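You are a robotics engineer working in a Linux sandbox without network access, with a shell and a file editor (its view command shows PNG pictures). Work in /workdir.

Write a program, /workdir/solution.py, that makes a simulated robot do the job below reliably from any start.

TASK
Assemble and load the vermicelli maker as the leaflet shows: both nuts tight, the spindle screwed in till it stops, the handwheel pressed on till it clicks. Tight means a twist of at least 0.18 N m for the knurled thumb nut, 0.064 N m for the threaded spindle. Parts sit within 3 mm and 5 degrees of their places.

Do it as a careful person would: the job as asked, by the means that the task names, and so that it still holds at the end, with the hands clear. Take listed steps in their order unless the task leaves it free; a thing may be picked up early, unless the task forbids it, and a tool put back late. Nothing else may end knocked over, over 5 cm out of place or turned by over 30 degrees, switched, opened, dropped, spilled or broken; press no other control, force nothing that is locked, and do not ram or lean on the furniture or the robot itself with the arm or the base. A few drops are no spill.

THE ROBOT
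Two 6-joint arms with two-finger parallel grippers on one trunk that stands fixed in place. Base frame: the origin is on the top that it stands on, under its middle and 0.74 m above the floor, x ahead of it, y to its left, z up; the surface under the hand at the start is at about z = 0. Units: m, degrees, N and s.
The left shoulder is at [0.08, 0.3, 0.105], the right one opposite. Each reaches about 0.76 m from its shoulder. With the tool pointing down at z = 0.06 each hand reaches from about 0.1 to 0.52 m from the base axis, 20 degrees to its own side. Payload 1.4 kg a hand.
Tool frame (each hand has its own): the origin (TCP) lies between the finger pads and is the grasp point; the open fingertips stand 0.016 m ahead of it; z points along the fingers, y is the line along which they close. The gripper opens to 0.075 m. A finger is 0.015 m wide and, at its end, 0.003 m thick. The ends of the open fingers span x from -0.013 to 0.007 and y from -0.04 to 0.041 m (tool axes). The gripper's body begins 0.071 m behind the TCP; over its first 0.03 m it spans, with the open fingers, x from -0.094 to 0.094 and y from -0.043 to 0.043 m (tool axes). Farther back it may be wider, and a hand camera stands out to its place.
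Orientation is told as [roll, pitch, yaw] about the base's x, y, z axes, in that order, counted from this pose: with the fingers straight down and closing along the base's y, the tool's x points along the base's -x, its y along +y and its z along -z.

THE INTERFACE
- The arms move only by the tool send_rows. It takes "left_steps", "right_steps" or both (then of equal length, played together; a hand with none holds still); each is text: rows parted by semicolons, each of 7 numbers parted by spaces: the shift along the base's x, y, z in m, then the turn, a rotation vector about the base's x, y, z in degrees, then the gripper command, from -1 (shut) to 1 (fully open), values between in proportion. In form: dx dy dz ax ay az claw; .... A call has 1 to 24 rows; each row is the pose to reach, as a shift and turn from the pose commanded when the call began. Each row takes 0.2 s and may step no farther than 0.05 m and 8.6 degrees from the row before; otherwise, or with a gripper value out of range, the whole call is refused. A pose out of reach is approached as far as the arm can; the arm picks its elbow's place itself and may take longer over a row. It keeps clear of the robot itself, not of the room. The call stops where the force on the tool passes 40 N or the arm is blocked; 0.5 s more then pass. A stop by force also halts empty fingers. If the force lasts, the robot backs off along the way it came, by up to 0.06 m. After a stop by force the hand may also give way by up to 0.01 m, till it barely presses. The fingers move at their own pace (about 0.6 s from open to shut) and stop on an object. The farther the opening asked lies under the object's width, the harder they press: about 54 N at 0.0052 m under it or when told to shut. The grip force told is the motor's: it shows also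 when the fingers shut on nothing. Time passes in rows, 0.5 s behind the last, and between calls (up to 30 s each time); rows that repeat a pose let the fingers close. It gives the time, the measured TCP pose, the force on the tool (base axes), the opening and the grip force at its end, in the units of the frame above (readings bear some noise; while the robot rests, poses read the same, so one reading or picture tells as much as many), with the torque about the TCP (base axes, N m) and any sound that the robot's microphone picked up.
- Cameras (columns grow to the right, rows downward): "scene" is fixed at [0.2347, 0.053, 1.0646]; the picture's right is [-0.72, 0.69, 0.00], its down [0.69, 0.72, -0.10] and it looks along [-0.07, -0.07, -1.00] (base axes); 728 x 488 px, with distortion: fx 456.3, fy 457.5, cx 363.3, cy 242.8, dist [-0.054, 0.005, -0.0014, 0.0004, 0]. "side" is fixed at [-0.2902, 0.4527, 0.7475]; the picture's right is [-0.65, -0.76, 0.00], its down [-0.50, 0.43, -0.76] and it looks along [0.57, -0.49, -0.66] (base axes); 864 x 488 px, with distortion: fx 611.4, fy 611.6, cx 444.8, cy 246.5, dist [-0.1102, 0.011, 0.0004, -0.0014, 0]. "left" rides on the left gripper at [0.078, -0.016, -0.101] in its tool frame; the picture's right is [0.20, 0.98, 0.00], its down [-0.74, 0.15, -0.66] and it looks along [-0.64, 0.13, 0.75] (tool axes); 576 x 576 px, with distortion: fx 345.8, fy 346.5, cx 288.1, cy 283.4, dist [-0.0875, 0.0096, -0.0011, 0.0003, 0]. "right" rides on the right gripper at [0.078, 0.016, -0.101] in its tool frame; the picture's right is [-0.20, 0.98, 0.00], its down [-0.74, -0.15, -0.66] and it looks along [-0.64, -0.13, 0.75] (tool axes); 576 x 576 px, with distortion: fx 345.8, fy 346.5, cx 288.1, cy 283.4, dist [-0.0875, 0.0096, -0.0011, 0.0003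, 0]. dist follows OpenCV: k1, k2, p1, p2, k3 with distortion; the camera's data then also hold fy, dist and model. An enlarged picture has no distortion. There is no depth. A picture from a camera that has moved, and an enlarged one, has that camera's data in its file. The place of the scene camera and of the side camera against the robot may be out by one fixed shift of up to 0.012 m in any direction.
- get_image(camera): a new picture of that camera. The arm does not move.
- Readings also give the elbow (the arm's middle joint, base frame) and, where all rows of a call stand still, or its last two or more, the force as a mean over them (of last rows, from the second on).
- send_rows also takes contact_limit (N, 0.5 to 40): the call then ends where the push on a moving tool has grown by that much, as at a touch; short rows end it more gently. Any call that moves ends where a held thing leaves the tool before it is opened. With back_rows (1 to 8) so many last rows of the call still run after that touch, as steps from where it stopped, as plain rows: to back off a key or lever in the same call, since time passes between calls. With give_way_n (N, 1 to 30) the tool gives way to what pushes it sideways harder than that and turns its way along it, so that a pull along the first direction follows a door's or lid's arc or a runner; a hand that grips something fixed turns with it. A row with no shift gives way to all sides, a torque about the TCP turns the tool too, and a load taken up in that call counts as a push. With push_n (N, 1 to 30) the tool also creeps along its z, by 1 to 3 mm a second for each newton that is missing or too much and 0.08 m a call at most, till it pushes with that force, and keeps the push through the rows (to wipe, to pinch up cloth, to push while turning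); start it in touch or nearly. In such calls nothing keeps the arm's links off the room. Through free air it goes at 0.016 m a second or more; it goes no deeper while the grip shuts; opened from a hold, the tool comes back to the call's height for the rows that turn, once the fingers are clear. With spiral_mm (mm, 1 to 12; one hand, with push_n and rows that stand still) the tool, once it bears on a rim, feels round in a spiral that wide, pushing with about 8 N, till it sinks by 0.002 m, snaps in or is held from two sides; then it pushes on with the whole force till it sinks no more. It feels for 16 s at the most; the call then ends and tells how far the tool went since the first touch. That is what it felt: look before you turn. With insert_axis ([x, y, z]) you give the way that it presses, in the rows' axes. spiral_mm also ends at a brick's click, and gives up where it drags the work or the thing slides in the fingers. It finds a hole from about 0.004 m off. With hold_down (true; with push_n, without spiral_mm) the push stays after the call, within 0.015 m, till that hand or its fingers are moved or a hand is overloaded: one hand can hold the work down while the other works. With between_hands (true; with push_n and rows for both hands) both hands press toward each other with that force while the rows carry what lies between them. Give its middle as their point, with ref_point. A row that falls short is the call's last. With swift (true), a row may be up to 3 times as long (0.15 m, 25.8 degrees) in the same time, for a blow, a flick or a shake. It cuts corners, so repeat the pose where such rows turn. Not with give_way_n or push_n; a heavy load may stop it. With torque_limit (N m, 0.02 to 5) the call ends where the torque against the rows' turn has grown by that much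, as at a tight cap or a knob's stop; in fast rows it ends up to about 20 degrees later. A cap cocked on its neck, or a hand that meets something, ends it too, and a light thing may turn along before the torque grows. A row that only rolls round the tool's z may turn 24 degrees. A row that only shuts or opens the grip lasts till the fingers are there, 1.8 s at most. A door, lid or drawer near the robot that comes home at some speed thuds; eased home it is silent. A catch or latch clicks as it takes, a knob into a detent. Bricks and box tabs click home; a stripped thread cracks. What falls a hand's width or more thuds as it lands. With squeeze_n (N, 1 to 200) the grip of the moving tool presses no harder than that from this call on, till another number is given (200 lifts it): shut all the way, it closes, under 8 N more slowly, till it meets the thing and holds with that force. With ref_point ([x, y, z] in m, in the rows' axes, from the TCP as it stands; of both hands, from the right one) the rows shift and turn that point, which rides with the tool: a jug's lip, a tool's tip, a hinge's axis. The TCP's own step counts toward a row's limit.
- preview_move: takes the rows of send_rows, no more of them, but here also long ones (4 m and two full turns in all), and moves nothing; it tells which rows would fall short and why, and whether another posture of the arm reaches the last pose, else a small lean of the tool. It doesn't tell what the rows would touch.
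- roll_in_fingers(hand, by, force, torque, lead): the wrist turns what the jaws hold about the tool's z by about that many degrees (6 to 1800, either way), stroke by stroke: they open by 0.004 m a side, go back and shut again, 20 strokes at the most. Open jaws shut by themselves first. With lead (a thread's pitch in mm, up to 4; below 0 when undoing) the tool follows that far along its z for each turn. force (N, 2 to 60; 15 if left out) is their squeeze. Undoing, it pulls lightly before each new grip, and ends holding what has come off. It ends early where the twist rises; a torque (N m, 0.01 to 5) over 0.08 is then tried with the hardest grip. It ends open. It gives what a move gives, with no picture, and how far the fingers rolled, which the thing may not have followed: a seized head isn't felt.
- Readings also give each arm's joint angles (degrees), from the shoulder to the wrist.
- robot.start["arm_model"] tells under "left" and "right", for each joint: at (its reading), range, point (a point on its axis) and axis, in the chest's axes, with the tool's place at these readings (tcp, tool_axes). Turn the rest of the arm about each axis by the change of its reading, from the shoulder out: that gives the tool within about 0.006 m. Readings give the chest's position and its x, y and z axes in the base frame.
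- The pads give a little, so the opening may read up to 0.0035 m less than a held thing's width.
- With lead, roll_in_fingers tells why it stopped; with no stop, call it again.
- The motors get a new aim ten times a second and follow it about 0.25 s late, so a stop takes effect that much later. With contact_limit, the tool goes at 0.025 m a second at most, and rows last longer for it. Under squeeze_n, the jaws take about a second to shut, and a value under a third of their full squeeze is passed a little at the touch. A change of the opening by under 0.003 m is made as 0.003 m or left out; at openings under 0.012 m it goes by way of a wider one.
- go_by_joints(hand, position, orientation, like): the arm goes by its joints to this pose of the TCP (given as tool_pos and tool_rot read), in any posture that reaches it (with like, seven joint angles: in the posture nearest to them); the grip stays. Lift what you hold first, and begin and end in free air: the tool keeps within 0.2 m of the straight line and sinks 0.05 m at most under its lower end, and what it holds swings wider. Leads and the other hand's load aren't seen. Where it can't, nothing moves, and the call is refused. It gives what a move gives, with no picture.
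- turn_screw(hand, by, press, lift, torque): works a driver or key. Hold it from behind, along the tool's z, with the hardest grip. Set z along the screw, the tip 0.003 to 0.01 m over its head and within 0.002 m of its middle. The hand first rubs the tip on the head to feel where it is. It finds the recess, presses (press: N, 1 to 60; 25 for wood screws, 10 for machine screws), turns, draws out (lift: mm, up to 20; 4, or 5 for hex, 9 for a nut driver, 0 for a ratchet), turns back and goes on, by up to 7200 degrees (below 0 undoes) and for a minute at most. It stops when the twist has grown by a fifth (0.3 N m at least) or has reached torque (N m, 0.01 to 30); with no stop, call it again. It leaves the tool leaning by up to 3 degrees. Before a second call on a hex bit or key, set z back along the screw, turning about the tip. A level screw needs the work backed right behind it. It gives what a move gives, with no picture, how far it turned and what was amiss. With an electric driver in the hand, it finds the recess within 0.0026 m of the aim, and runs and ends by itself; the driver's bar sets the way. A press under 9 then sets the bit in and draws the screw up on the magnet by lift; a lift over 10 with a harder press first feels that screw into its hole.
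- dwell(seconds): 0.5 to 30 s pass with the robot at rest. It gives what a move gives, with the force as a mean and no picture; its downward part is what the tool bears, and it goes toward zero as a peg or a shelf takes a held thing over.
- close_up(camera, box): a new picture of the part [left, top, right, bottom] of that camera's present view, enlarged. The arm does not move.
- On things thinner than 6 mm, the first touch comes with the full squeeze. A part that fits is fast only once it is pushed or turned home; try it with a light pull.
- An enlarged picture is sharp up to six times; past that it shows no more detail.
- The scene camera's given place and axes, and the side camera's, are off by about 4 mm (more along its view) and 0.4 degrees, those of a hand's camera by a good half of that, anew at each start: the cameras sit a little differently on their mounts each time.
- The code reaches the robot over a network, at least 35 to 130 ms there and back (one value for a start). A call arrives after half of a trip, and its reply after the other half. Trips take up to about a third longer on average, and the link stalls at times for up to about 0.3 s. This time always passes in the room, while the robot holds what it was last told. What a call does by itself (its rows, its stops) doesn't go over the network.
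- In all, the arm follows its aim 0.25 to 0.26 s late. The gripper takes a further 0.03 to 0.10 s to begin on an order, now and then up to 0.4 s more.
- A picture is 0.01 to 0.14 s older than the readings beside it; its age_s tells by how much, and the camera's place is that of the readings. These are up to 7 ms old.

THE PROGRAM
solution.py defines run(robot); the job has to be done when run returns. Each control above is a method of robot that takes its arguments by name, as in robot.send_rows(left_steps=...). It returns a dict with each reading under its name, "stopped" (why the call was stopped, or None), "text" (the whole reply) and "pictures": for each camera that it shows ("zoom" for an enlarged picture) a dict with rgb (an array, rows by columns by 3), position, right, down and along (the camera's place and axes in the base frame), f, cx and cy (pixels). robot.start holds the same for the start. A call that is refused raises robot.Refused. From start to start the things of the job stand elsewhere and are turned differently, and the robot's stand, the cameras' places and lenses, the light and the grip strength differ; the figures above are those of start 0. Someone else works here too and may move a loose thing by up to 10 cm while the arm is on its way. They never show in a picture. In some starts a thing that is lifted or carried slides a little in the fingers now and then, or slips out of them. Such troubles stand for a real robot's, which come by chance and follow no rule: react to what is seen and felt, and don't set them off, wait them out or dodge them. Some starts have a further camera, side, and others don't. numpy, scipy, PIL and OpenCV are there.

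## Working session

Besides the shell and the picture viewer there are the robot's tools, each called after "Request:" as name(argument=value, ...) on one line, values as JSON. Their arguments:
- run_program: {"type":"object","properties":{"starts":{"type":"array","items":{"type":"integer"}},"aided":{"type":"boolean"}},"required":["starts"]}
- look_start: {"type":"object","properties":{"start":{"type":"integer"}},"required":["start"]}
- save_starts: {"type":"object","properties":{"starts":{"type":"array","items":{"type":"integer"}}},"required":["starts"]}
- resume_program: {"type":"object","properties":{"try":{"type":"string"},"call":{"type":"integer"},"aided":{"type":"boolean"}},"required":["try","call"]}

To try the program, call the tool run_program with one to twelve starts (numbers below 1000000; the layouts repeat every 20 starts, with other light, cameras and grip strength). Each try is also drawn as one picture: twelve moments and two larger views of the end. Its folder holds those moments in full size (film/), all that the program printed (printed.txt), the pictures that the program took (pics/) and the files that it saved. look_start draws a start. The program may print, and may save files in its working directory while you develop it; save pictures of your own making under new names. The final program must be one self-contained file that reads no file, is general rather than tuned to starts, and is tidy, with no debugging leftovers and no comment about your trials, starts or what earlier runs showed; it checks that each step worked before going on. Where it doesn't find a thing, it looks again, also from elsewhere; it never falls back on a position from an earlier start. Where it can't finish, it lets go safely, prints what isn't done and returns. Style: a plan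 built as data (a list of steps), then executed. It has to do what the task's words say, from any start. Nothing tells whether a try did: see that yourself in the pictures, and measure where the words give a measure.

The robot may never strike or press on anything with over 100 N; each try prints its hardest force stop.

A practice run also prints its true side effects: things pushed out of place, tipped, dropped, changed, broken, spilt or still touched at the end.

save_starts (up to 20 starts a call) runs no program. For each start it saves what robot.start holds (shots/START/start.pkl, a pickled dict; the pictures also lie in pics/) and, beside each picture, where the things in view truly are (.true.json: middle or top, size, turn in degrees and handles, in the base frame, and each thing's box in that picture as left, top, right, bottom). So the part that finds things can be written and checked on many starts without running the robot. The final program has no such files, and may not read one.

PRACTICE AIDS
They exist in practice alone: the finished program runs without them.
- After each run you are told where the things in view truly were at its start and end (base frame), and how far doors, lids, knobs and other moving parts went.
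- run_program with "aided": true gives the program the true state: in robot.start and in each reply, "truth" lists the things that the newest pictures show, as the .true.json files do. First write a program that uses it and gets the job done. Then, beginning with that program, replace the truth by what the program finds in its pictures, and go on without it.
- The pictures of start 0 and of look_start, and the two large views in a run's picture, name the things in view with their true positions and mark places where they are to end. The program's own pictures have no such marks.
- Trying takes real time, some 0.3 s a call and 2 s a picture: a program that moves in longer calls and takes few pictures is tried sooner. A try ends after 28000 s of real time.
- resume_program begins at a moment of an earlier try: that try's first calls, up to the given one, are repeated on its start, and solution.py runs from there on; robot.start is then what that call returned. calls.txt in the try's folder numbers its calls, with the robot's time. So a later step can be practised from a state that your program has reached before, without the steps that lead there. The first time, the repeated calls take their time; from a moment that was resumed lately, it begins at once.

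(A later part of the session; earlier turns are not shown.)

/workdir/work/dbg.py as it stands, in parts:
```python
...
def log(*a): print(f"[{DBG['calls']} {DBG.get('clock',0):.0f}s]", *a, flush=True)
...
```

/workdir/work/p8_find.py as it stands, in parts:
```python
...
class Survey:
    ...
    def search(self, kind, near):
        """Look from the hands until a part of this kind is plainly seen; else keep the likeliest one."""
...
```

View /workdir/runs/029_start142/film.png

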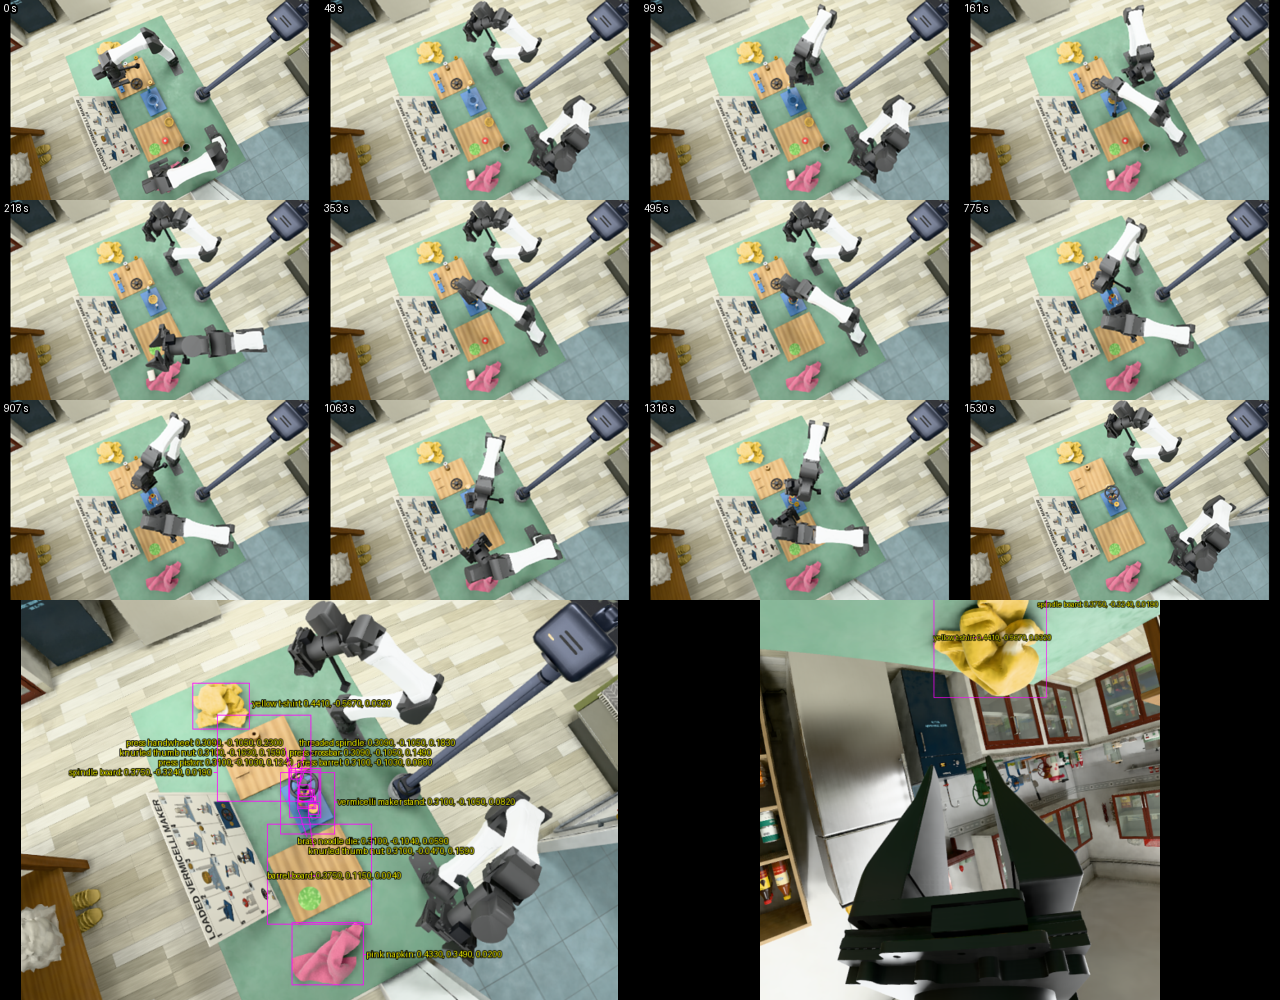

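```bash
cd /workdir; for s in 142 141; do echo "== $s"; awk '/STEP lay crossbar/{exit} {print}' runs/029_start$s/log.txt | grep -E "STEP|  part|lowered|felt|hold .*XX" | cut -c1-200; done
```

```text
== 142
[57 108s] STEP lay die
[86 161s]   part 0.81 [0.75, 0.87] 318 [ 0.   0.5  0.3  0.3 -0.2  0. ] at [0.9 2.7 6.4] tilt 0.5 1
[86 161s]   part 0.81 [0.75, 0.87] 318 [ 0.   0.5  0.3  0.3 -0.2  0. ] at [0.9 2.7 6.4] tilt 0.5 7
[86 161s]   part 0.81 [0.75, 0.87] 318 [ 0.   0.5  0.3  0.3 -0.2  0. ] at [0.9 2.7 6.4] tilt 0.5 1
[91 176s]   part 0.87 [0.84, 0.89] 315 [ 0.3  0.3  0.4  0.1 -0.7 -0. ] at [0.6 0.3 4.2] tilt 0.8 1
[92 181s]   lowered [-0.   0.5 -1.4  0.1 -0.  -0.2] [0.1, -0.1, -1.3]
[94 181s]   part 0.91 [0.9, 0.93] 300 [ 0.1 -0.   0.2 -0.2 -0.2 -0. ] at [-0.7  0.1 -5.4] tilt 0.3 1
[121 231s]   part 0.92 [0.92, 0.93] 408 [-0.5  0.1  0.  -0.  -0.  -0. ] at [-0.5  0.1 -6. ] tilt 0.0 7
[121 231s] STEP lay barrel
[152 299s]   part 0.93 [0.9, 0.95] 297 [ 0. -0.  0. -0.  0.  0.] at [ 1.2  5.1 11.3] tilt 1.2 1
[152 299s]   part 0.93 [0.9, 0.95] 297 [ 0. -0.  0. -0.  0.  0.] at [ 1.2  5.1 11.3] tilt 1.2 7
[152 299s]   part 0.93 [0.9, 0.95] 297 [ 0. -0.  0. -0.  0.  0.] at [ 1.2  5.1 11.3] tilt 1.2 1
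[157 316s]   part 0.89 [0.85, 0.94] 401 [ 0.   0.2  0.2  0.1 -0.1 -0. ] at [-1.7 -0.6  3.1] tilt 0.3 1
[160 320s]   part 0.9 [0.85, 0.94] 380 [-0.  0.  0. -0.  0.  0.] at [-0.9 -0.3  5.2] tilt 0.1 1
[161 325s]   lowered [-0.3  0.6 -6.3  0.8  0.3 -0.1] [0.0, 0.3, -3.9]
[163 325s]   part 0.9 [0.84, 0.95] 383 [ 0.  -0.1  0.1 -0.1 -0.   0. ] at [ -0.1   1.6 -10.4] tilt 0.8 1
[164 329s]   lowered [-0.6  0.8  0.   0.1  0.1 -0.1] [2.2, -3.6, 1.2]
[166 329s]   part 0.89 [0.84, 0.94] 368 [ 0.2 -0.4  0.1 -0.4 -0.2 -0. ] at [  0.    0.8 -13.9] tilt 0.3 1
[171 336s]   part 0.9 [0.83, 0.96] 464 [ 0.5  0.9 -0.   0.   0.   0. ] at [  0.5   0.9 -14. ] tilt 0.0 7
[171 336s] STEP lay dough
[203 410s]   part 0.77 [0.77, 0.77] 344 [-0.7  0.1 -0.3 -0.1 -0.2 -1. ] at [ 1.1  1.6 19.2] tilt 0.8 1
[203 410s]   part 0.77 [0.77, 0.77] 344 [-0.7  0.1 -0.3 -0.1 -0.2 -1. ] at [ 1.1  1.6 19.2] tilt 0.8 7
[203 410s]   part 0.77 [0.77, 0.77] 344 [-0.7  0.1 -0.3 -0.1 -0.2 -1. ] at [ 1.1  1.6 19.2] tilt 0.8 1
[208 426s]   part 0.73 [0.69, 0.77] 355 [-0.   0.   0.1  0.2 -0.1 -5.1] at [-0.1  0.6  4.3] tilt 0.6 1
[209 430s]   lowered [-0.8  2.4 -4.9  1.3  0.4 -0.1] [-0.5, 1.2, -0.7]
[211 430s]   part 0.73 [0.71, 0.77] 304 [ 0.2  0.4 -0.1  0.3 -0.2 -1.3] at [-0.1  3.2 -9.2] tilt 1.6 1
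[212 435s]   lowered [ 0.9  0.7  1.5 -0.3  0.1  0.1] [-0.4, -1.3, 0.2]
[214 435s]   part 0.71 [0.68, 0.73] 253 [ 0.3  0.4  0.2  0.4 -0.2 -0.9] at [  0.6   0.8 -18.5] tilt 0.3 1
[216 446s]   felt [ -1.5   3.8 -18.9   4.1   1.1  -0.6] [0.2, -0.2, -0.8]
[221 452s]   part 0.85 [0.85, 0] 42 [-0.3  1.8  0.6  0.   0.   0. ] at [ -0.3   1.8 -67.4] tilt 0.0 7
[221 452s] STEP lay piston
[243 503s]   part 0.72 [0.69, 0.75] 440 [ 0.3 -0.6 -0.5 -0.7 -0.6  0. ] at [-2.3  0.1 21.7] tilt 0.5 1
[243 503s]   part 0.72 [0.69, 0.75] 440 [ 0.3 -0.6 -0.5 -0.7 -0.6  0. ] at [-2.3  0.1 21.7] tilt 0.5 7
[243 503s]   part 0.72 [0.69, 0.75] 440 [ 0.3 -0.6 -0.5 -0.7 -0.6  0. ] at [-2.3  0.1 21.7] tilt 0.5 1
[248 519s]   part 0.72 [0.7, 0.73] 430 [ 0.1 -0.1 -0.1 -0.2 -0.1  0. ] at [-0.7  2.1  0.1] tilt 0.6 1
[252 528s]   part 0.72 [0.7, 0.74] 434 [-0.   0.   0.1  0.  -0.  -0. ] at [-0.2  0.   5.2] tilt 0.1 1
[253 532s]   lowered [-0.   0.9 -3.7  0.8  0.3  0.1] [-0.7, 1.6, -1.6]
[255 532s]   part 0.72 [0.68, 0.75] 250 [ 0.2 -0.2 -0.1 -0.1  0.   0. ] at [-0.1  1.2 -7.4] tilt 0.7 1
[256 537s]   lowered [-0.7 -0.  -1.3  0.3  0.1  0.1] [-0.2, 1.1, -0.3]
[258 537s]   part 0.68 [0.59, 0.78] 147 [ 0.3 -0.1 -0.   0.3  0.  -0. ] at [  0.1   0.6 -11.2] tilt 0.6 1
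[263 543s]   part 0.64 [0.58, 0.7] 242 [ 0.2  0.1 -0.2 -0.  -0.   0. ] at [  0.2   0.1 -10.2] tilt 0.0 7
== 141
[59 110s] STEP lay die
[88 159s]   part 0.81 [0.82, 0.8] 433 [-0.2  0.   0.3 -0.3 -0.4 -0. ] at [2.  3.1 5.4] tilt 2.1 1
[88 159s]   part 0.81 [0.82, 0.8] 433 [-0.2  0.   0.3 -0.3 -0.4 -0. ] at [2.  3.1 5.4] tilt 2.1 7
[88 159s]   part 0.81 [0.82, 0.8] 433 [-0.2  0.   0.3 -0.3 -0.4 -0. ] at [2.  3.1 5.4] tilt 2.1 1
[93 174s]   part 0.8 [0.81, 0.8] 433 [-0.   0.2  0.1  0.1  0.1 -0. ] at [-1.5 -0.4  4.9] tilt 0.3 1
[98 188s]   part 0.81 [0.81, 0.81] 432 [-0.   0.  -0.   0.1  0.1  0. ] at [1.  0.1 6.3] tilt 0.1 1
[102 204s]   lowered [-0.4  0.4 -2.   0.3 -0.2 -0.1] [-0.3, 0.3, -1.1]
[104 204s]   part 0.83 [0.82, 0.84] 423 [ 0.  -0.1 -0.1  0.   0.4  0. ] at [-0.1  0.8 -5.9] tilt 0.1 1
[109 211s]   part 0.85 [0.84, 0.85] 485 [-0.5  0.5  0.1  0.  -0.  -0. ] at [-0.5  0.5 -5.9] tilt 0.0 7
[109 211s] STEP lay barrel
[134 266s]   part 0.92 [0.91, 0.92] 334 [-0.   0.1  0.1 -0.  -0.  -0. ] at [ 1.4  5.2 14. ] tilt 1.1 1
[134 266s]   part 0.92 [0.91, 0.92] 334 [-0.   0.1  0.1 -0.  -0.  -0. ] at [ 1.4  5.2 14. ] tilt 1.1 7
[134 266s]   part 0.92 [0.91, 0.92] 334 [-0.   0.1  0.1 -0.  -0.  -0. ] at [ 1.4  5.2 14. ] tilt 1.1 1
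[139 282s]   part 0.92 [0.92, 0.91] 354 [-0.   0.1 -0.   0.1  0.  -0. ] at [-0.5  0.7  6.2] tilt 0.3 1
[140 287s]   lowered [-1.   0.1 -1.2  0.4  0.1 -0.1] [0.8, -2.7, -1.3]
[142 287s]   part 0.86 [0.81, 0.91] 363 [ 0.   0.   0.3 -0.1 -0.   0. ] at [-0.9  0.9 -5.3] tilt 0.4 1
[143 291s]   lowered [ 0.3  0.1  0.   0.2 -0.1  0.2] [2.3, -2.0, 1.0]
[145 291s]   part 0.91 [0.89, 0.93] 382 [-0.  -0.2  0.1 -0.2  0.  -0. ] at [ -0.3  -0.4 -13.8] tilt 0.1 1
[150 297s]   part 0.88 [0.82, 0.95] 456 [-0.3 -0.3  0.1 -0.  -0.  -0. ] at [ -0.3  -0.3 -13.9] tilt 0.0 7
[150 297s] STEP lay dough
[182 375s]   part 0.73 [0.81, 0.67] 369 [-0.3  0.2  1.6  0.   0.   0.8] at [-0.7  1.3 19.9] tilt 0.9 1
[182 375s]   part 0.73 [0.81, 0.67] 369 [-0.3  0.2  1.6  0.   0.   0.8] at [-0.7  1.3 19.9] tilt 0.9 7
[182 375s]   part 0.73 [0.81, 0.67] 369 [-0.3  0.2  1.6  0.   0.   0.8] at [-0.7  1.3 19.9] tilt 0.9 1
[187 390s]   part 0.72 [0.75, 0.7] 439 [-0.1  0.   0.4  0.1  0.  -0.6] at [-0.1 -1.1  3.5] tilt 0.3 1
[192 403s]   part 0.72 [0.75, 0.69] 432 [-0.  -0.  -0.1 -0.   0.  -0.6] at [-0.4 -0.7  6.9] tilt 0.4 1
[193 408s]   lowered [-1.3  1.7 -3.4  0.1  1.1  0.2] [-0.7, 0.0, -1.5]
[195 408s]   part 0.7 [0.69, 0.7] 417 [ 0.1 -0.  -0.2 -0.  -0.1 -0.4] at [-1.9  1.8 -7.8] tilt 1.0 1
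[196 413s]   lowered [ 0.4  1.2  1.5 -0.2  0.1 -0. ] [-0.3, -1.2, -1.0]
[198 413s]   part 0.69 [0.7, 0.68] 366 [-0.1  0.1 -0.   0.1  0.1 -0.5] at [ -0.1   1.4 -21.5] tilt 0.3 1
[199 417s]   lowered [ 0.3  0.7  2.3 -0.2  0.  -0. ] [0.1, -1.2, -1.4]
[201 417s]   part 0.68 [0.7, 0.65] 379 [-0.   0.  -0.1  0.   0.  -0.8] at [  0.4   0.8 -20.8] tilt 0.1 1
[203 429s]   felt [ -2.5   0.7 -12.4   0.5   2.6   0.2] [0.0, -0.7, 0.0]
[208 434s]   part 0.53 [0.31, 0.64] 147 [-0.6  1.6 -1.3  0.   0.   0. ] at [ -0.6   1.6 -69.3] tilt 0.0 7
[208 434s]   part 0.58 [0.35, 0.69] 149 [-2.6  1.1 -0.5 -0.5  1.8 -0. ] at [ -2.6   1.1 -68.5] tilt 1.9 16
[208 434s] STEP lay piston
[232 496s]   part 0.69 [0.65, 0.73] 433 [ 0.4 -0.7 -0.9 -0.1 -0.4 -0. ] at [-2.8 -1.2 17.6] tilt 1.3 1
[232 496s]   part 0.69 [0.65, 0.73] 433 [ 0.4 -0.7 -0.9 -0.1 -0.4 -0. ] at [-2.8 -1.2 17.6] tilt 1.3 7
[232 496s]   part 0.69 [0.65, 0.73] 433 [ 0.4 -0.7 -0.9 -0.1 -0.4 -0. ] at [-2.8 -1.2 17.6] tilt 1.3 1
[235 503s]   part 0.7 [0.69, 0.72] 426 [-0.1  0.1  0.1 -0.1  0.   0. ] at [0.8 0.4 5.1] tilt 0.2 1
[236 508s]   lowered [-0.1  0.4 -3.4  0.4  0.4  0. ] [0.0, 0.0, 0.2]
[238 508s]   part 0.69 [0.68, 0.7] 250 [ 0.  -0.2 -0.  -0.1 -0.1 -0. ] at [-0.3  0.4 -7.2] tilt 0.5 1
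[239 512s]   lowered [ 0.1  0.5 -1.2  0.2 -0.1  0. ] [1.0, -1.4, 2.1]
[241 512s]   part 0.57 [0.51, 0.62] 150 [ 0.3 -0.1 -0.3  0.4  1.7  0. ] at [  0.5   0.8 -11.5] tilt 1.8 1
[241 512s]   part 0.57 [0.51, 0.62] 150 [ 0.3 -0.1 -0.3  0.4  1.7  0. ] at [  0.5   0.8 -11.5] tilt 1.8 7
[241 512s]   part 0.57 [0.49, 0.64] 144 [ 0.3 -0.  -0.2  0.4  1.7  0. ] at [  0.5   0.9 -11.5] tilt 1.8 1
[246 519s]   part 0.59 [0.59, 0.6] 238 [ 0.9  0.4 -0.2 -0.  -0.   0. ] at [  0.9   0.4 -10.2] tilt 0.0 7
[246 519s]   part 0.61 [0.63, 0.59] 263 [ 1.   0.3 -0.4  0.5  0.3 -0. ] at [  1.    0.3 -10.4] tilt 0.6 16
```

```bash
cd /workdir/work; cat p3_parts.py; cat p7_cell.py
```

```text
# ---------------------------------------------------------------- the gripper

FINGER = ([(5, 16, 3), (-7, 16, 3), (8, -14, 9), (-31, -14, 9)],
          [(8, -14, 9), (-31, -14, 9), (11, -54, 25), (11, -64, 25), (-57, -36, 19), (-57, -64, 25)],
          [(-57, -36, 19), (-57, -64, 25), (-75, -46, 23), (-94, -51, 25), (-94, -64, 25)])
PAD = np.array([-0.0015, 0.0, 0.009])
FULL_OPENING = 0.075


def hand_pieces(gap, mirror):
    """Fingers (x, z and thickness at each corner), body, wrist and camera as convex pieces (mm, tool frame)."""
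    fingers = [[(x, side * (gap / 2 + k * thick), z) for x, z, thick in piece for k in (0, 1)]
               for side in (-1, 1) for piece in FINGER]
    motor = [(-44 + 31 * np.cos(t), 31 * np.sin(t), z) for t in np.arange(8) * np.pi / 4 for z in (-84, -200)]
    stalk = [(x, mirror * y + dy, z + dz) for x, y, z in ((-16, 4, -114), (80, 16, -110)) for dy in (-5, 5) for dz in (-5, 5)]
    return fingers + [box_corners((-92, -43, -84), (6, 43, -62)), box_corners((-92, -16, -106), (-70, 16, -84)), motor,
                      stalk, box_corners((72, mirror * 18 - 14, -126), (100, mirror * 18 + 14, -96))]


@functools.lru_cache(None)
def hand_shape(gap, mirror, with_camera):
    shape = Shape()
    for piece in hand_pieces(gap, mirror)[:None if with_camera else -2]:
        shape.hull(piece)
    return shape


@functools.lru_cache(None)
def hand_skin(gap, mirror, spacing):
    return skin(hand_pieces(gap, mirror), spacing)


def fingertip_allowance(points):
    """How much nearer to things than the rest of the hand its points may come."""
    return 0.006 * np.clip(1 + points[:, 2] / 0.025, 0, 1)


def fingertip_edges():
    """The outline of the open fingers as their own camera sees it."""
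    shape = Shape()
    for side in (-1, 1):
        inner = [(7.0, 37.5, 16.3), (-5.6, 37.5, 16.0), (-29.7, 37.9, -14)]
        outer = [(7.0, 39.7, 16.3), (7.0, 45.0, -12), (9.0, 51.7, -33)]
        for a, b in [inner[:2], inner[1:], outer[:2], outer[1:]]:
            shape.line(np.multiply(a, (1, side, 1)), np.multiply(b, (1, side, 1)))
    return shape


# ---------------------------------------------------------------- the things of the job (mm, origin under the middle)

POST = 58
HOLDER = (-5, -75)


def stand_shape():
    shape = Shape().block((-59.4, -84.4, 0), (59.4, 84.4, 12.5)).tube(40, 50, 35.9, 20.8).tube(50, 56, 35.9, 29)
    for z, r in ((56, 35.9), (56, 29), (50, 29), (50, 20.8), (40, 20.8), (40, 35.9)):
        shape.ring(z, r)
    for side in (-1, 1):
        at = (0, side * POST)
        shape.tube(12, 141, 7, at=at).limb(50, 141, 7, at).ring(141, 7, at)
        shape.tube(141, 162, 4, at=at).limb(141, 162, 4, at).ring(163, 3, at)
        shape.block((-13, min(side * 33, side * 72), 40), (13, max(side * 33, side * 72), 50), edges=False)
    return shape


def board_shape():
    return Shape().block((-129.7, -112.2, 0), (129.7, 112.2, 8))


def rack_shape():
    """The board with the spindle's holder and the crossbar's rests."""
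    shape = board_shape().round(8, 38, 17.8, 6.6, HOLDER)
    return shape.block((65, 28.5, 8), (115, 35.5, 16)).block((65, -35.5, 8), (115, -28.5, 16))


def leaflet_shape():
    sheet = [(0, -212, 0), (0, 212, 0), (153, 212, 265), (153, -212, 265)]
    shape = Shape().hull(sheet + [(193, -212, 0), (193, 212, 0)])
    for k in range(4):
        shape.line(sheet[k - 1], sheet[k])
    return shape


SHAPES = {
    "stand": stand_shape(),
    "stud": Shape().tube(141, 162, 3.8).limb(151.5, 162, 3.8).ring(163, 3),
    "board": board_shape(),
    "rack": rack_shape(),
    "leaflet": leaflet_shape(),
    "die": Shape().tube(0, 18, 28.5, 25.5).tube(0, 4, 28.2).limb(2, 18, 28.5)
                  .ring(18, 28.5).ring(18, 25.5).ring(4, 25.5).ring(0, 27.5),
    "barrel": Shape().round(0, 68, 25, 22.3).ring(0, 22.3),
    "dough": Shape().tube(3, 55, 21).tube(0, 58, 18).limb(3, 55, 21).ring(58, 18).ring(0, 18).ring(55, 21).ring(3, 21),
    "piston": Shape().round(1.5, 9, 21.4).tube(0, 9, 19.9).ring(0, 19.9).round(9, 23, 7.5),
    "crossbar": Shape().block((-14, -75, 0), (14, 75, 10)).round(10, 16, 12.5, 6.5)
                       .ring(10, 4.8, (0, POST)).ring(10, 4.8, (0, -POST)),
    "nut": Shape().tube(5, 16, 14, 4.2).limb(5, 16, 14.3).ring(5, 14).ring(16, 14).ring(16, 4.2)
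                  .round(0, 5, 9).ring(0, 4.2),
    "spindle": Shape().round(0, 10, 4.7).round(10, 64, 5.8).round(64, 80.3, 12.7).round(80.3, 91, 4.9)
                      .tube(91, 94, 3.3).ring(94, 3.3),
    "handwheel": Shape().hoop(5, 37, 4.75).tube(0, 26, 11.1).limb(10, 26, 11.1).ring(26, 10.9),
}


@dataclass
class Grip:
    """A way to hold a part: how high over its foot the pads sit, how wide it is there and the usual leans (m, degrees)."""
    pads: float
    width: float
    leans: tuple = ()
    soft: bool = False
    sideways: tuple = (0.0,)
    spins: tuple = tuple(range(-180, 180, 15))

    def tool(self, spin, lean, sideways=0.0):
        """The tool's pose in the part's frame."""
        R = leaning(spin, lean)
        return pose(self.pads * UP + R[:, 1] * sideways - R @ PAD, R)

    def opening(self, more):
        return min(max(self.width + more, 0.014), FULL_OPENING)


GRIPS = {
    "die": [Grip(0.0155, 0.003, (0, 5, 10), sideways=(-0.027, 0.027)), Grip(0.009, 0.057)],
    "barrel": [Grip(0.052, 0.050, (10, 15, 20, 25)), Grip(0.038, 0.050)],
    "dough": [Grip(0.046, 0.042, (10, 20, 30, 40), soft=True), Grip(0.033, 0.042, soft=True)],
    "piston": [Grip(0.0195, 0.015, (10, 15, 20, 25, 30)), Grip(0.005, 0.043)],
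    "crossbar": [Grip(0.011, 0.028, (15, 20, 25, 30, 35), spins=(-90, 90)), Grip(0.004, 0.028, spins=(-90, 90))],
    "nut": [Grip(0.0125, 0.028, (10, 15, 20, 25, 30)), Grip(0.0105, 0.028)],
    "spindle": [Grip(0.0738, 0.026, (25, 30, 35, 40))],
    "handwheel": [Grip(0.020, 0.022, (30, 35, 40, 45, 50))],
}
REVERSIBLE = {"barrel", "dough"}


# ---------------------------------------------------------------- the workplace

class Thing:
    def __init__(self, name, shape, T):
        self.name, self.shape, self.T = name, shape, T
        self.kind, self.score, self.eye = name.split()[-1], 0.0, None

    @property
    def middle(self):
        return apply(self.T, self.shape.middle)

    @property
    def radius(self):
        return float(np.max(self.shape.high - self.shape.low) / 2 * 1.2)


class Cell:
    """The robot and what is known of the things round it. Mounted parts are placed in the stand's frame."""

    def __init__(self, robot):
        self.robot, self.clicks, self.last_arm = robot, 0, None
        self.arms = [Arm(self, "left"), Arm(self, "right")]
        self.scene = Eye(robot, "scene")
        self.stand, self.mounted, self.loose, self.fixed = None, {}, {}, {}
        self.fixed["table"] = Thing("table", Shape().block((-900, -900, -100), (1200, 900, 0), edges=False), np.eye(4))
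        self.fixed["mast"] = Thing("mast", Shape().tube(0, 600, 50), np.eye(4))
        for arm in self.arms:
            plate = Shape().block((-38, -102, 0), (38, 102, 10), edges=False)
            self.fixed[arm.side + " plate"] = Thing("plate", plate, pose([*arm.chain.base[:2], 0]))

    def note(self, reading):
        self.clicks += bool(re.search("heard:.*(click|snap)", reading["text"]))
        for arm in self.arms:
            arm.update(reading)
        return reading

    def other(self, arm):
        return self.arms[arm is self.arms[0]]

    def assembly(self, without=()):
        parts = [(part.shape, part.T) for part in self.mounted.values() if part not in without]
        return Group([(SHAPES["stand"], np.eye(4))] + parts)

    def lying(self, kind):
        return [part for part in self.loose.values() if part.kind == kind]

    def things(self, without=(), with_cloth=True):
        placed = [(t.shape, t.T) for t in (*self.fixed.values(), *self.loose.values())
                  if t not in without and (with_cloth or t.kind not in ("cloth", "table", "wall"))]
        return placed + ([] if self.stand is None else [(self.assembly(without), self.stand)])

    def obstacles(self, arm, without=(), with_arm=True):
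        other = self.other(arm)
        load = [(other.load.shape, other.T @ other.held)] if other.load else []
        return Group(self.things(without) + (other.body(berth=Arm.BERTH) + load if with_arm else []))

    def hands(self, eye, without=None):
        """What of the robot and its loads can hide things from a camera."""
        loads = [(arm.load.shape, arm.T @ arm.held) for arm in self.arms if arm.load and arm.load is not without]
        return loads + [piece for arm in self.arms for piece in arm.body(with_camera=arm.eye is not eye)]

    def supports(self):
        """What parts may lie on."""
        level = [(t.shape, t.T) for t in self.fixed.values() if t.kind in ("table", "board", "rack", "plate")]
        return Group(level + [(SHAPES["stand"], self.stand)])

    def holders(self):
        """The poses in which the spindle can stand upright."""
        return [t.T @ pose(np.array([*HOLDER, 8]) / 1000) for t in self.fixed.values() if t.kind == "rack"]

    def add_loose(self, part):
        part.name = next(name for k in itertools.count() if (name := f"{k} {part.kind}") not in self.loose)
        self.loose[part.name] = part

    def forget(self, part):
        self.loose = {name: other for name, other in self.loose.items() if other is not part}

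    def free_spots(self, arm):
        """Level places with room round them, within an arm's easy reach; the best first."""
        everything, supports, spots = self.obstacles(arm, with_arm=False), self.supports(), []
        disk = np.array([r * rot([0, 0, yaw])[:, 0] for yaw in range(0, 360, 30) for r in (0.02, 0.04)])
        for x, y in itertools.product(np.arange(0.18, 0.5, 0.02), np.arange(-0.2, 0.21, 0.02)):
            at = np.array([x, arm.chain.base[1] + y, 0.03])
            floors = at[2] - supports.distance(at + disk)
            if np.ptp(floors) < 0.001 and everything.distance(at + disk).min() > 0.018:
                room = np.mean(everything.distance(at + 2.5 * disk) > 0.018)
                spots.append((room - 2 * abs(np.linalg.norm((at - arm.chain.base)[:2]) - 0.3), np.append(at[:2], floors[0])))
        best = []
        for _, spot in sorted(spots, key=lambda s: -s[0]):
            if all(np.linalg.norm(spot - other) > 0.07 for other in best):
                best.append(spot)
        return best[:4]

    def tuck(self, arm):
        """Fold the arm away, out of the scene camera's view of the work."""
        arm.travel(np.array([-25.0 if arm.side == "left" else -45.0, -50, 110, 70, 90, 0]))

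    # ------------------------------------------------ looking

    def viewpoints(self, arm, target, distances, elevations, swings=range(-75, 76, 15)):
        """Reachable joint readings from which the arm's camera has the target in clear view."""
        home = heading(arm.chain.base - target)
        glances = [(12, 0), (24, 0), (20, 22), (20, -22), (34, 0)]
        for distance, elevation, side, (below, past) in itertools.product(distances, elevations, swings, glances):
            camera = target + distance * (rot([0, 0, home + side]) @ rot([0, -elevation, 0]))[:, 0]
            R = leaning(home + side + past + 180, 90 - elevation - below)
            q = arm.reach(pose(camera - R @ arm.mount[:3, 3], R))
            if q is not None:
                yield q, camera

    def see_stand(self, eye, views, search=0.0, loose=(0.004, 0.5, 2.0), without=()):
        """Fit the assembly, without the parts whose places are in doubt, in a camera's pictures."""
        shift, lean, turn = loose
        prior = stiffness(shift, (lean, lean, turn))
        guess, assembly = self.stand if eye.stand is None else eye.stand, self.assembly(without)
        blockers = self.hands(eye) + [(t.shape, t.T) for t in self.loose.values()] + [(p.shape, guess @ p.T) for p in without]
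        found = fit(assembly, guess, views, prior, blockers, search)
        return fit(assembly, found.T, views, prior, blockers, coarse=2) if search else found

    def stand_corners(self):
        height = max([0.165] + [corners_of(p.shape, p.T)[:, 2].max() for p in self.mounted.values()])
        return apply(self.stand, np.vstack([box_corners((-0.07, -0.095, 0), (0.07, 0.095, 0.01)),
                                            box_corners((-0.02, -0.08, 0.1), (0.02, 0.08, height + 0.01))]))

    def calibrate(self, arm):
        """Learn the arm's errors from its camera's views of the stand."""
        sightings, target = [], apply(self.stand, [0, 0, 0.07])
        for distance, elevation, side in ((0.33, 40, 0), (0.28, 50, -45), (0.24, 55, 0), (0.28, 50, 45), (0.3, 25, 45),
                                          (0.24, 35, 10), (0.3, 25, -40)):
            obstacles = self.obstacles(arm)
            options = self.viewpoints(arm, target, [distance], [elevation, elevation - 8], [side, 0.7 * side, 0.4 * side])
            q = next((q for q, _ in options if arm.clearance(q, obstacles) > 0.03), None)
            if q is None:
                continue
            arm.travel(q)
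            arm.eye.stand = None
            rough = len(sightings) < 2
            view = arm.eye.whole() if rough else arm.eye.zoom(self.stand_corners())
            found = self.see_stand(arm.eye, [view], 0.045 if rough else 0.012, (0.02, 4.0, 4.0))
            if found.score > 0.5:
                sightings.append((arm.q, self.stand @ inv(found.T) @ arm.T))
                arm.errors = arm.errors.fitted(sightings)
                arm.update(arm.reading)
        arm.eye.stand = None
        if len(sightings) < 3:
            raise Trouble(f"the {arm.side} camera did not see the stand")
```

```bash
cd /workdir; cat > /tmp/low.py <<'E'
import glob,re,sys
for d in sorted(glob.glob(sys.argv[1])):
    step=None; out={}
    for l in open(d+'/log.txt'):
        m=re.search(r'STEP (\w+) (.*)',l)
        if m: step=m[2] if m[1]!='screw' else None; continue
        if step not in sys.argv[2].split(','): continue
        m=re.search(r'(lowered|felt) \[(.*?)\]',l)
        if m:
            v=[float(x) for x in m[2].split()]
            out.setdefault(step,[]).append(f"{m[1][0]}({v[0]:.1f},{v[1]:.1f},{v[2]:.1f})")
        m=re.search(r'  part .* at \[(.*?)\] tilt (\S+) (\d+)',l)
        if m: out.setdefault(step,[]); last=m[1]; out[step+'#']=re.sub(' +',' ',last)
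    for k in out:
        if not k.endswith('#'): print(d[-3:],k[:6].ljust(6),' '.join(out[k]),' => ',out.get(k+'#'))
E
for p in die barrel dough piston; do python3 /tmp/low.py 'runs/029_*' $p; echo; done; cat work/p5_chain.py | sed -n 1,75p
```

```text
120 die    l(0.2,1.0,-1.2)  =>   0.4 0.4 -6. 
123 die    l(-0.8,0.4,-0.8) l(-0.2,0.5,0.3)  =>  -0.4 0.9 -6. 
125 die    l(-0.4,1.3,-0.2)  =>  -0.5 0.4 -6. 
127 die    l(-1.0,0.5,-0.1) l(-0.6,0.0,2.3) l(-0.2,0.4,1.6)  =>  -0.5 0.5 -6. 
129 die    l(-0.4,-0.4,1.2) f(-0.4,0.6,-4.1)  =>  -0.2 0.7 -6. 
130 die    l(-0.1,-0.0,0.7) l(-0.2,-0.5,4.7) f(-0.2,0.9,-5.4)  =>  -0.1 0.8 -6. 
135 die    l(0.4,-0.2,2.6) f(1.1,1.0,-2.2) l(-0.3,0.1,0.9) l(-0.5,0.4,0.8)  =>  -0.6 0.3 -6. 
136 die    l(-0.4,-0.6,0.4) l(0.3,-0.4,2.3) f(-0.1,-0.8,-4.3)  =>  -0.4 -0.2 -6. 
139 die    l(-0.1,0.3,-1.4) l(-0.3,-0.4,0.9)  =>  -0.5 0.3 -6. 
141 die    l(-0.4,0.4,-2.0)  =>  -0.5 0.5 -5.9
142 die    l(-0.0,0.5,-1.4)  =>  -0.5 0.1 -6. 
161 die    l(1.2,-1.2,3.7) f(0.6,0.4,-3.5) l(-0.2,0.2,0.5)  =>  -0.4 0.7 -5.9

120 barrel l(-0.6,0.7,4.0) f(-1.2,-0.1,-4.8) l(-0.7,0.4,-0.1)  =>   -0.3 0.5 -13.9
123 barrel l(0.3,0.4,-3.5) l(0.3,-0.7,-0.3)  =>   0.5 -1.1 -13.8
125 barrel l(1.0,1.7,3.1) f(0.1,0.1,-7.7) l(-0.5,1.0,-0.3)  =>   0. 0.3 -13.9
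127 barrel l(0.0,0.3,-0.5) l(-0.7,0.4,-0.3)  =>   -0.7 0.1 -13.9
129 barrel l(-0.7,0.2,-1.1) l(-0.7,0.6,0.0)  =>   -1.1 0.7 -13.9
130 barrel l(-0.9,0.3,-4.4) l(-0.6,1.0,0.3)  =>   -0.8 0.7 -13.8
135 barrel l(1.1,-0.4,3.6) f(-0.0,0.6,-4.2) l(-0.4,0.3,0.3)  =>   1. 0.1 -14. 
136 barrel l(-0.3,-0.2,-1.0) l(-0.3,0.1,0.2)  =>   -0.8 -0.1 -13.9
139 barrel l(-0.9,0.1,3.6) f(-0.4,0.3,-2.9) l(-0.3,0.9,0.2)  =>   -0.4 1. -13.9
141 barrel l(-1.0,0.1,-1.2) l(0.3,0.1,0.0)  =>   -0.3 -0.3 -13.9
142 barrel l(-0.3,0.6,-6.3) l(-0.6,0.8,0.0)  =>   0.5 0.9 -14. 
161 barrel l(0.7,-0.7,3.3) f(-0.4,0.4,-3.0) l(-0.3,0.4,-0.1)  =>   0.1 -0.6 -13.9

120 dough  l(-0.5,1.7,-3.7) l(-0.5,0.4,2.0) l(0.0,-0.3,0.9)  =>   -1. 0.5 -68.1
123 dough  l(-1.3,1.5,-3.8) l(0.1,-0.6,1.5) l(-0.2,0.4,-1.8)  =>   -0.4 0. -68.2
125 dough  l(-1.2,0.8,-4.5) l(-0.3,-1.0,0.1)  =>   1.2 -0.8 -68.1
127 dough  l(-0.2,1.4,-3.3) l(-1.5,0.7,-0.2)  =>   -1.5 1.4 -67.8
129 dough  l(-0.0,0.5,-3.7) l(-0.6,0.3,0.1)  =>   -0.6 1. -68. 
130 dough  l(-0.5,1.0,-4.1) l(-0.0,0.4,1.0)  =>   1. 1.4 -68.1
135 dough  l(-0.6,1.6,-2.5) l(1.2,1.0,3.0) f(-1.3,2.2,-14.4)  =>   -2.1 1.2 -66.8
136 dough  l(-0.4,1.8,-2.9) l(-0.1,0.3,-1.3)  =>   -0.2 1.6 -68. 
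139 dough  l(-0.6,1.0,-2.2) l(-1.0,0.2,0.5)  =>   -0.9 -0.1 -68.1
141 dough  l(-1.3,1.7,-3.4) l(0.4,1.2,1.5) l(0.3,0.7,2.3) f(-2.5,0.7,-12.4)  =>   -2.6 1.1 -68.5
142 dough  l(-0.8,2.4,-4.9) l(0.9,0.7,1.5) f(-1.5,3.8,-18.9)  =>   -0.3 1.8 -67.4
161 dough  l(-2.0,0.5,-2.2) l(-1.0,0.8,0.3)  =>   -1.2 1.4 -68. 

120 piston l(-0.4,0.8,-3.5) l(0.7,1.0,-1.8)  =>   0.8 0.6 -10.3
123 piston l(-0.8,0.1,-1.6) l(-0.1,0.1,-1.4)  =>   0. -0.4 -10.2
125 piston l(-0.2,1.2,-3.0) l(-0.2,1.2,-1.2)  =>   -0.4 0.9 -10.2
127 piston l(-0.1,0.7,-2.9) l(0.0,1.1,-1.1)  =>   -0.5 0.8 -10.3
129 piston l(-1.0,0.3,-0.6) l(-0.2,0.4,-0.5)  =>   -0.1 0.8 -10.3
130 piston l(0.6,0.3,-4.7) l(-0.2,0.8,-0.5)  =>   0.2 0.2 -10.3
135 piston l(-0.7,0.6,-2.7) l(-0.3,0.1,-1.2)  =>   0.1 1. -10.1
136 piston l(-0.9,1.6,-1.1) l(0.4,-0.2,-1.1)  =>   0.5 -0.1 -10.2
139 piston l(-0.6,0.7,-1.8) l(-0.2,0.6,-0.4)  =>   -0.4 0.5 -10.2
141 piston l(-0.1,0.4,-3.4) l(0.1,0.5,-1.2)  =>   1. 0.3 -10.4
142 piston l(-0.0,0.9,-3.7) l(-0.7,-0.0,-1.3)  =>   0.2 0.1 -10.2
161 piston l(-0.2,1.4,-0.9) l(0.0,0.7,-0.1)  =>   -0.1 1.3 -10. 



# ---------------------------------------------------------------- arm kinematics

class Chain:
    """The six joints of one arm (degrees), from the model that the robot tells at the start."""

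    JOINTS = [0, 1, 3, 4, 5, 6]
    STIFFNESS = np.array([80.0, 80.0, 80.0, 10.0, 10.0, 10.0])

    def __init__(self, start, side):
        model = start["arm_model"][side]
        chest = pose(start["chest position"], np.array(start["chest axes"], float).T)
        self.rest = np.array(model["at"], float)[self.JOINTS]
        self.low, self.high = np.array(model["range"], float)[self.JOINTS].T
        self.points = apply(chest, np.array(model["point"])[self.JOINTS])
        self.axes = np.array([chest[:3, :3] @ unit(model["axis"][j]) for j in self.JOINTS])
        self.tool = chest @ pose(model["tcp"], Rotation.from_matrix(np.array(model["tool_axes"]).T).as_matrix())
        self.base = self.points[0]

    def links(self, q):
        """The tool's pose, and each joint's point and axis."""
        R, t, points, axes = np.eye(3), np.zeros(3), [], []
        for point, axis, turn in zip(self.points, self.axes, q - self.rest):
            points.append(R @ point + t)
            axes.append(R @ axis)
            R = R @ rot(axis * turn)
            t = points[-1] - R @ point
        return pose(t, R) @ self.tool, np.array(points), np.array(axes)

    def forward(self, q):
        return self.links(q)[0]

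    def jacobian(self, q):
        """The tool's pose, and its shift (m) and turn (degrees) per degree of each joint."""
        T, points, axes = self.links(q)
        return T, np.r_[np.radians(np.cross(axes, T[:3, 3] - points)).T, axes.T]

    def bearing(self, q, point, force, torque=(0, 0, 0)):
        """The aim that makes the soft joints, held at q, exert a force at a point and a torque."""
        _, points, axes = self.links(q)
        return q + np.degrees(np.sum((np.cross(point - points, force) + torque) * axes, axis=1) / self.STIFFNESS)

    def solve(self, T, seed=None):
        """Joint angles for a tool pose, and whether they reach it."""
        if seed is None:
            wrist = apply(T, [-0.044, 0, -0.17]) - self.base
            seed = np.array([np.degrees(np.arctan2(wrist[1], wrist[0])) * np.sign(self.axes[0][2]), 10, 90, 60, 90, 0])
        q = np.array(seed, float)
        scale = np.array([300.0] * 3 + [1.0] * 3)
        for _ in range(25):
            now, J = self.jacobian(q)
            miss = scale * difference(T, now)
            if np.abs(miss).max() < 0.003:
                return q, True
            J = scale[:, None] * J
            step = np.linalg.solve(J.T @ J + 1e-3 * np.eye(6), J.T @ miss)
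            q += step * min(1.0, 30 / np.abs(step).max())
        return q, False

    def margin(self, q):
        """How far (degrees) the joints stay from their ends, the elbow from its extremes and the wrist from the first axis."""
        return float(min((q - self.low).min(), (self.high - q).min(), q[2] - 25, 155 - q[2], q[1] + q[2] / 2 + 1))

    def loads(self, q):
        """Roughly the torque (N m) that the arm's weight puts on each joint."""
        T, points, axes = self.links(q)
        centres = np.array([points[1], (points[1] + points[2]) / 2, (points[2] + points[3]) / 2, points[3], points[4],
                            apply(T, [-0.04, 0, -0.11])])
        weights = 9.8 * np.array([0.0, 1.3, 1.0, 0.45, 0.4, 0.8])
        levers = np.array([weights[j:] @ (centres[j:] - points[j]) for j in range(6)])
        return np.sum(np.cross(levers, -UP) * axes, axis=1)


class Errors:
```

```bash
cd /workdir; grep -n -B12 -A14 "TROUBLE the left hand can't" runs/029_start142/log.txt | cut -c1-170; echo; grep -n -B14 -A22 "TROUBLE the right hand can't" runs/029_start129/log.txt | cut -c1-170
```

```text
46-[86 161s]   near left 0.76 176 [ 0.1  0.3  0.7 -0.1  0.1 -0.1]
47-[86 161s]   part 0.81 [0.75, 0.87] 318 [ 0.   0.5  0.3  0.3 -0.2  0. ] at [0.9 2.7 6.4] tilt 0.5 1
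48-[86 161s]   part 0.81 [0.75, 0.87] 318 [ 0.   0.5  0.3  0.3 -0.2  0. ] at [0.9 2.7 6.4] tilt 0.5 7
49-[86 161s]   part 0.81 [0.75, 0.87] 318 [ 0.   0.5  0.3  0.3 -0.2  0. ] at [0.9 2.7 6.4] tilt 0.5 1
50-[90 176s]   near right 0.82 171 [-0.4 -0.1 -0.8 -0.  -0.   0. ]
51-[91 176s]   near left 0.81 179 [-0.8 -0.3  0.8 -0.1  0.1 -0.2]
52-[91 176s]   part 0.87 [0.84, 0.89] 315 [ 0.3  0.3  0.4  0.1 -0.7 -0. ] at [0.6 0.3 4.2] tilt 0.8 1
53-[92 181s]   lowered [-0.   0.5 -1.4  0.1 -0.  -0.2] [0.1, -0.1, -1.3]
54-[93 181s]   near right 0.87 106 [-0.1 -0.2  0.2  0.   0.   0. ]
55-[94 181s]   near left 0.84 200 [ 0.7  0.2  0.1 -0.2  0.1  0.2]
56-[94 181s]   part 0.91 [0.9, 0.93] 300 [ 0.1 -0.   0.2 -0.2 -0.2 -0. ] at [-0.7  0.1 -5.4] tilt 0.3 1
57-lay the die: the left hand can't reach that far
58:[96 185s] TROUBLE the left hand can't reach that far
59-[112 206s]   stand 0.77 [ 2.1  0.7 -0.2  0.   0.   0.1]
60-[113 210s]   route left 0.02 4 20.0
61-[116 228s]   route right 0.02 3 20.0
62-[118 231s]   wide right 0.78 346 [-0.4  2.4  1.2  0.8  0.2  0.4]
63-[119 231s]   near right 0.9 160 [-0.9  0.   0.3 -0.1 -0.   0. ]
64-[120 231s]   wide left 0.81 195 [-1.7 -0.6 -0.9  0.1  0.1  0. ]
65-[121 231s]   near left 0.85 202 [ 0.3  0.1  0.4 -0.1 -0.1 -0.1]
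66-[121 231s]   part 0.92 [0.92, 0.93] 408 [-0.5  0.1  0.  -0.  -0.  -0. ] at [-0.5  0.1 -6. ] tilt 0.0 7
67-[121 231s] STEP lay barrel
68-[122 231s]   review 0 crossbar 0.94 0.94 230 [ 0.2 -0.3 -0.9  0.8 -0.5  0.1]
69-[123 231s]   review 0 handwheel 0.79 0.87 155 [ 0.  -0.3 -0.6 -0.1  0.1  0. ]
70-[124 231s]   review 0 piston 0.93 0.91 106 [ 0.1  0.   3.5  0.1 -0.2  0. ]
71-[125 231s]   review 0 spindle 0.77 0.78 89 [ 0.  -0.  -0.1 -0.  -0.   0. ]
72-[126 231s]   review 0 barrel 0.8 0.81 172 [ 0.1 -0.1  1.3 -0.   0.  -0. ]

358-[429 960s]   near left 0.73 510 [-0.1  0.5 -0.   0.1  0.  -0.2]
359-[430 960s]   wide right 0.79 303 [-1.6  0.9 -0.8  0.1  0.3 -0.7]
360-[431 960s]   near right 0.69 174 [ 0.5  0.  -0.9 -0.2  0.   0.2]
361-[431 960s]   part 0.81 [0.75, 0.86] 246 [ 1.2  1.4 -1.6 -0.1  0.1  0. ] at [ 0.9 -0.3 17.6] tilt 0.1 1
362-[431 960s]   part 0.81 [0.75, 0.86] 246 [ 1.2  1.4 -1.6 -0.1  0.1  0. ] at [ 0.9 -0.3 17.6] tilt 0.1 7
363-[431 960s]   part 0.81 [0.75, 0.86] 246 [ 1.2  1.4 -1.6 -0.1  0.1  0. ] at [ 0.9 -0.3 17.6] tilt 0.1 1
364-[431 960s]   stud 0.87 44 [0.1 0.  0. ]
365-[435 977s]   near left 0.75 487 [-0.  -0.   0.5 -0.  -0.  -0. ]
366-[436 977s]   near right 0.72 154 [ 0.2  0.3  0.1 -0.  -0.  -0.1]
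367-[436 977s]   part 0.83 [0.79, 0.87] 236 [ 0.1  0.2  0.1  1.3 -0.8  0. ] at [-0.1 -0.8  5.9] tilt 1.6 1
368-[438 982s]   near left 0.74 492 [ 0.2  0.1 -0.2 -0.   0.   0. ]
369-[439 982s]   near right 0.71 144 [ 0.3 -0.5 -0.   0.   0.   0. ]
370-[439 982s]   part 0.84 [0.82, 0.85] 237 [ 0.1  0.4 -1.8  2.4 -1.5 -0. ] at [-0.3  0.8  2.9] tilt 2.8 1
371-lay the left nut: the right hand can't reach that far
372:[439 982s] TROUBLE the right hand can't reach that far
373-[441 985s]   load nut 0.81 168 [ 1.   0.2 -2.2 -0.  -0.3  0. ] gap 25.2
374-[457 1006s]   stand 0.78 [ 1.1  0.4  2.   0.4 -0.4  0.4]
375-[458 1006s]   load nut 0.73 177 [ 1.2 -0.1  1.7  0.4 -0.4 -0.2] gap 24.8
376-[458 1006s]   sits 5.2 4
377-[462 1027s]   set down [ 1.2 -0.2  2.1 -0.2 -0.1  0.1] 1
378-[467 1033s]   review 0 handwheel 0.87 0.86 238 [-0.3 -0.   1.  -0.  -0.  -0. ]
379-[468 1033s]   review 0 spindle 0.72 0.74 121 [ 0.6 -1.8 -0.1 -1.2 -0.4  0. ]
380-[468 1033s]   hold right 0.0125 25 11.9 17.8
381-[468 1033s]   hold right 0.0125 30 11.3 18.3
382-[471 1040s]   see nut 0.85 184 [ 0.4  0.5  3.5 -0.5  1.2 -0. ] z 3.6 tilt 1.3
383-[471 1040s]   worth 11.9 14.7
384-[473 1042s]   see nut 0.82 223 [ 0.6 -0.5 -1.1 -0.1 -0.2  0. ] z 2.5 tilt 1.2
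385-[473 1042s]   worth 11.9 13.6
386-[476 1057s]   at [ 0.9 -0.7  1.3 -0.3 -0.4  0.2]
387-[478 1059s]   gap 25.2 53.8
388-[480 1062s]   load nut 0.85 165 [ 1.5 -0.   1.3 -0.   0.4  0. ] gap 25.2
389-[480 1062s]   sits 1.8 0
390-[480 1062s]   route right 0.02 3 20.0
391-[485 1080s]   load nut 0.81 171 [ 0.4  0.   1.1 -0.1 -1.1  0. ] gap 25.2
392-[485 1080s]   sits 3.0 1
393-[486 1080s]   wide left 0.8 673 [-0.8 -1.5 -0.3 -0.1 -0.2 -0.4]
394-[487 1080s]   near left 0.74 634 [-0.2  0.6  0.1  0.   0.1  0.1]
```

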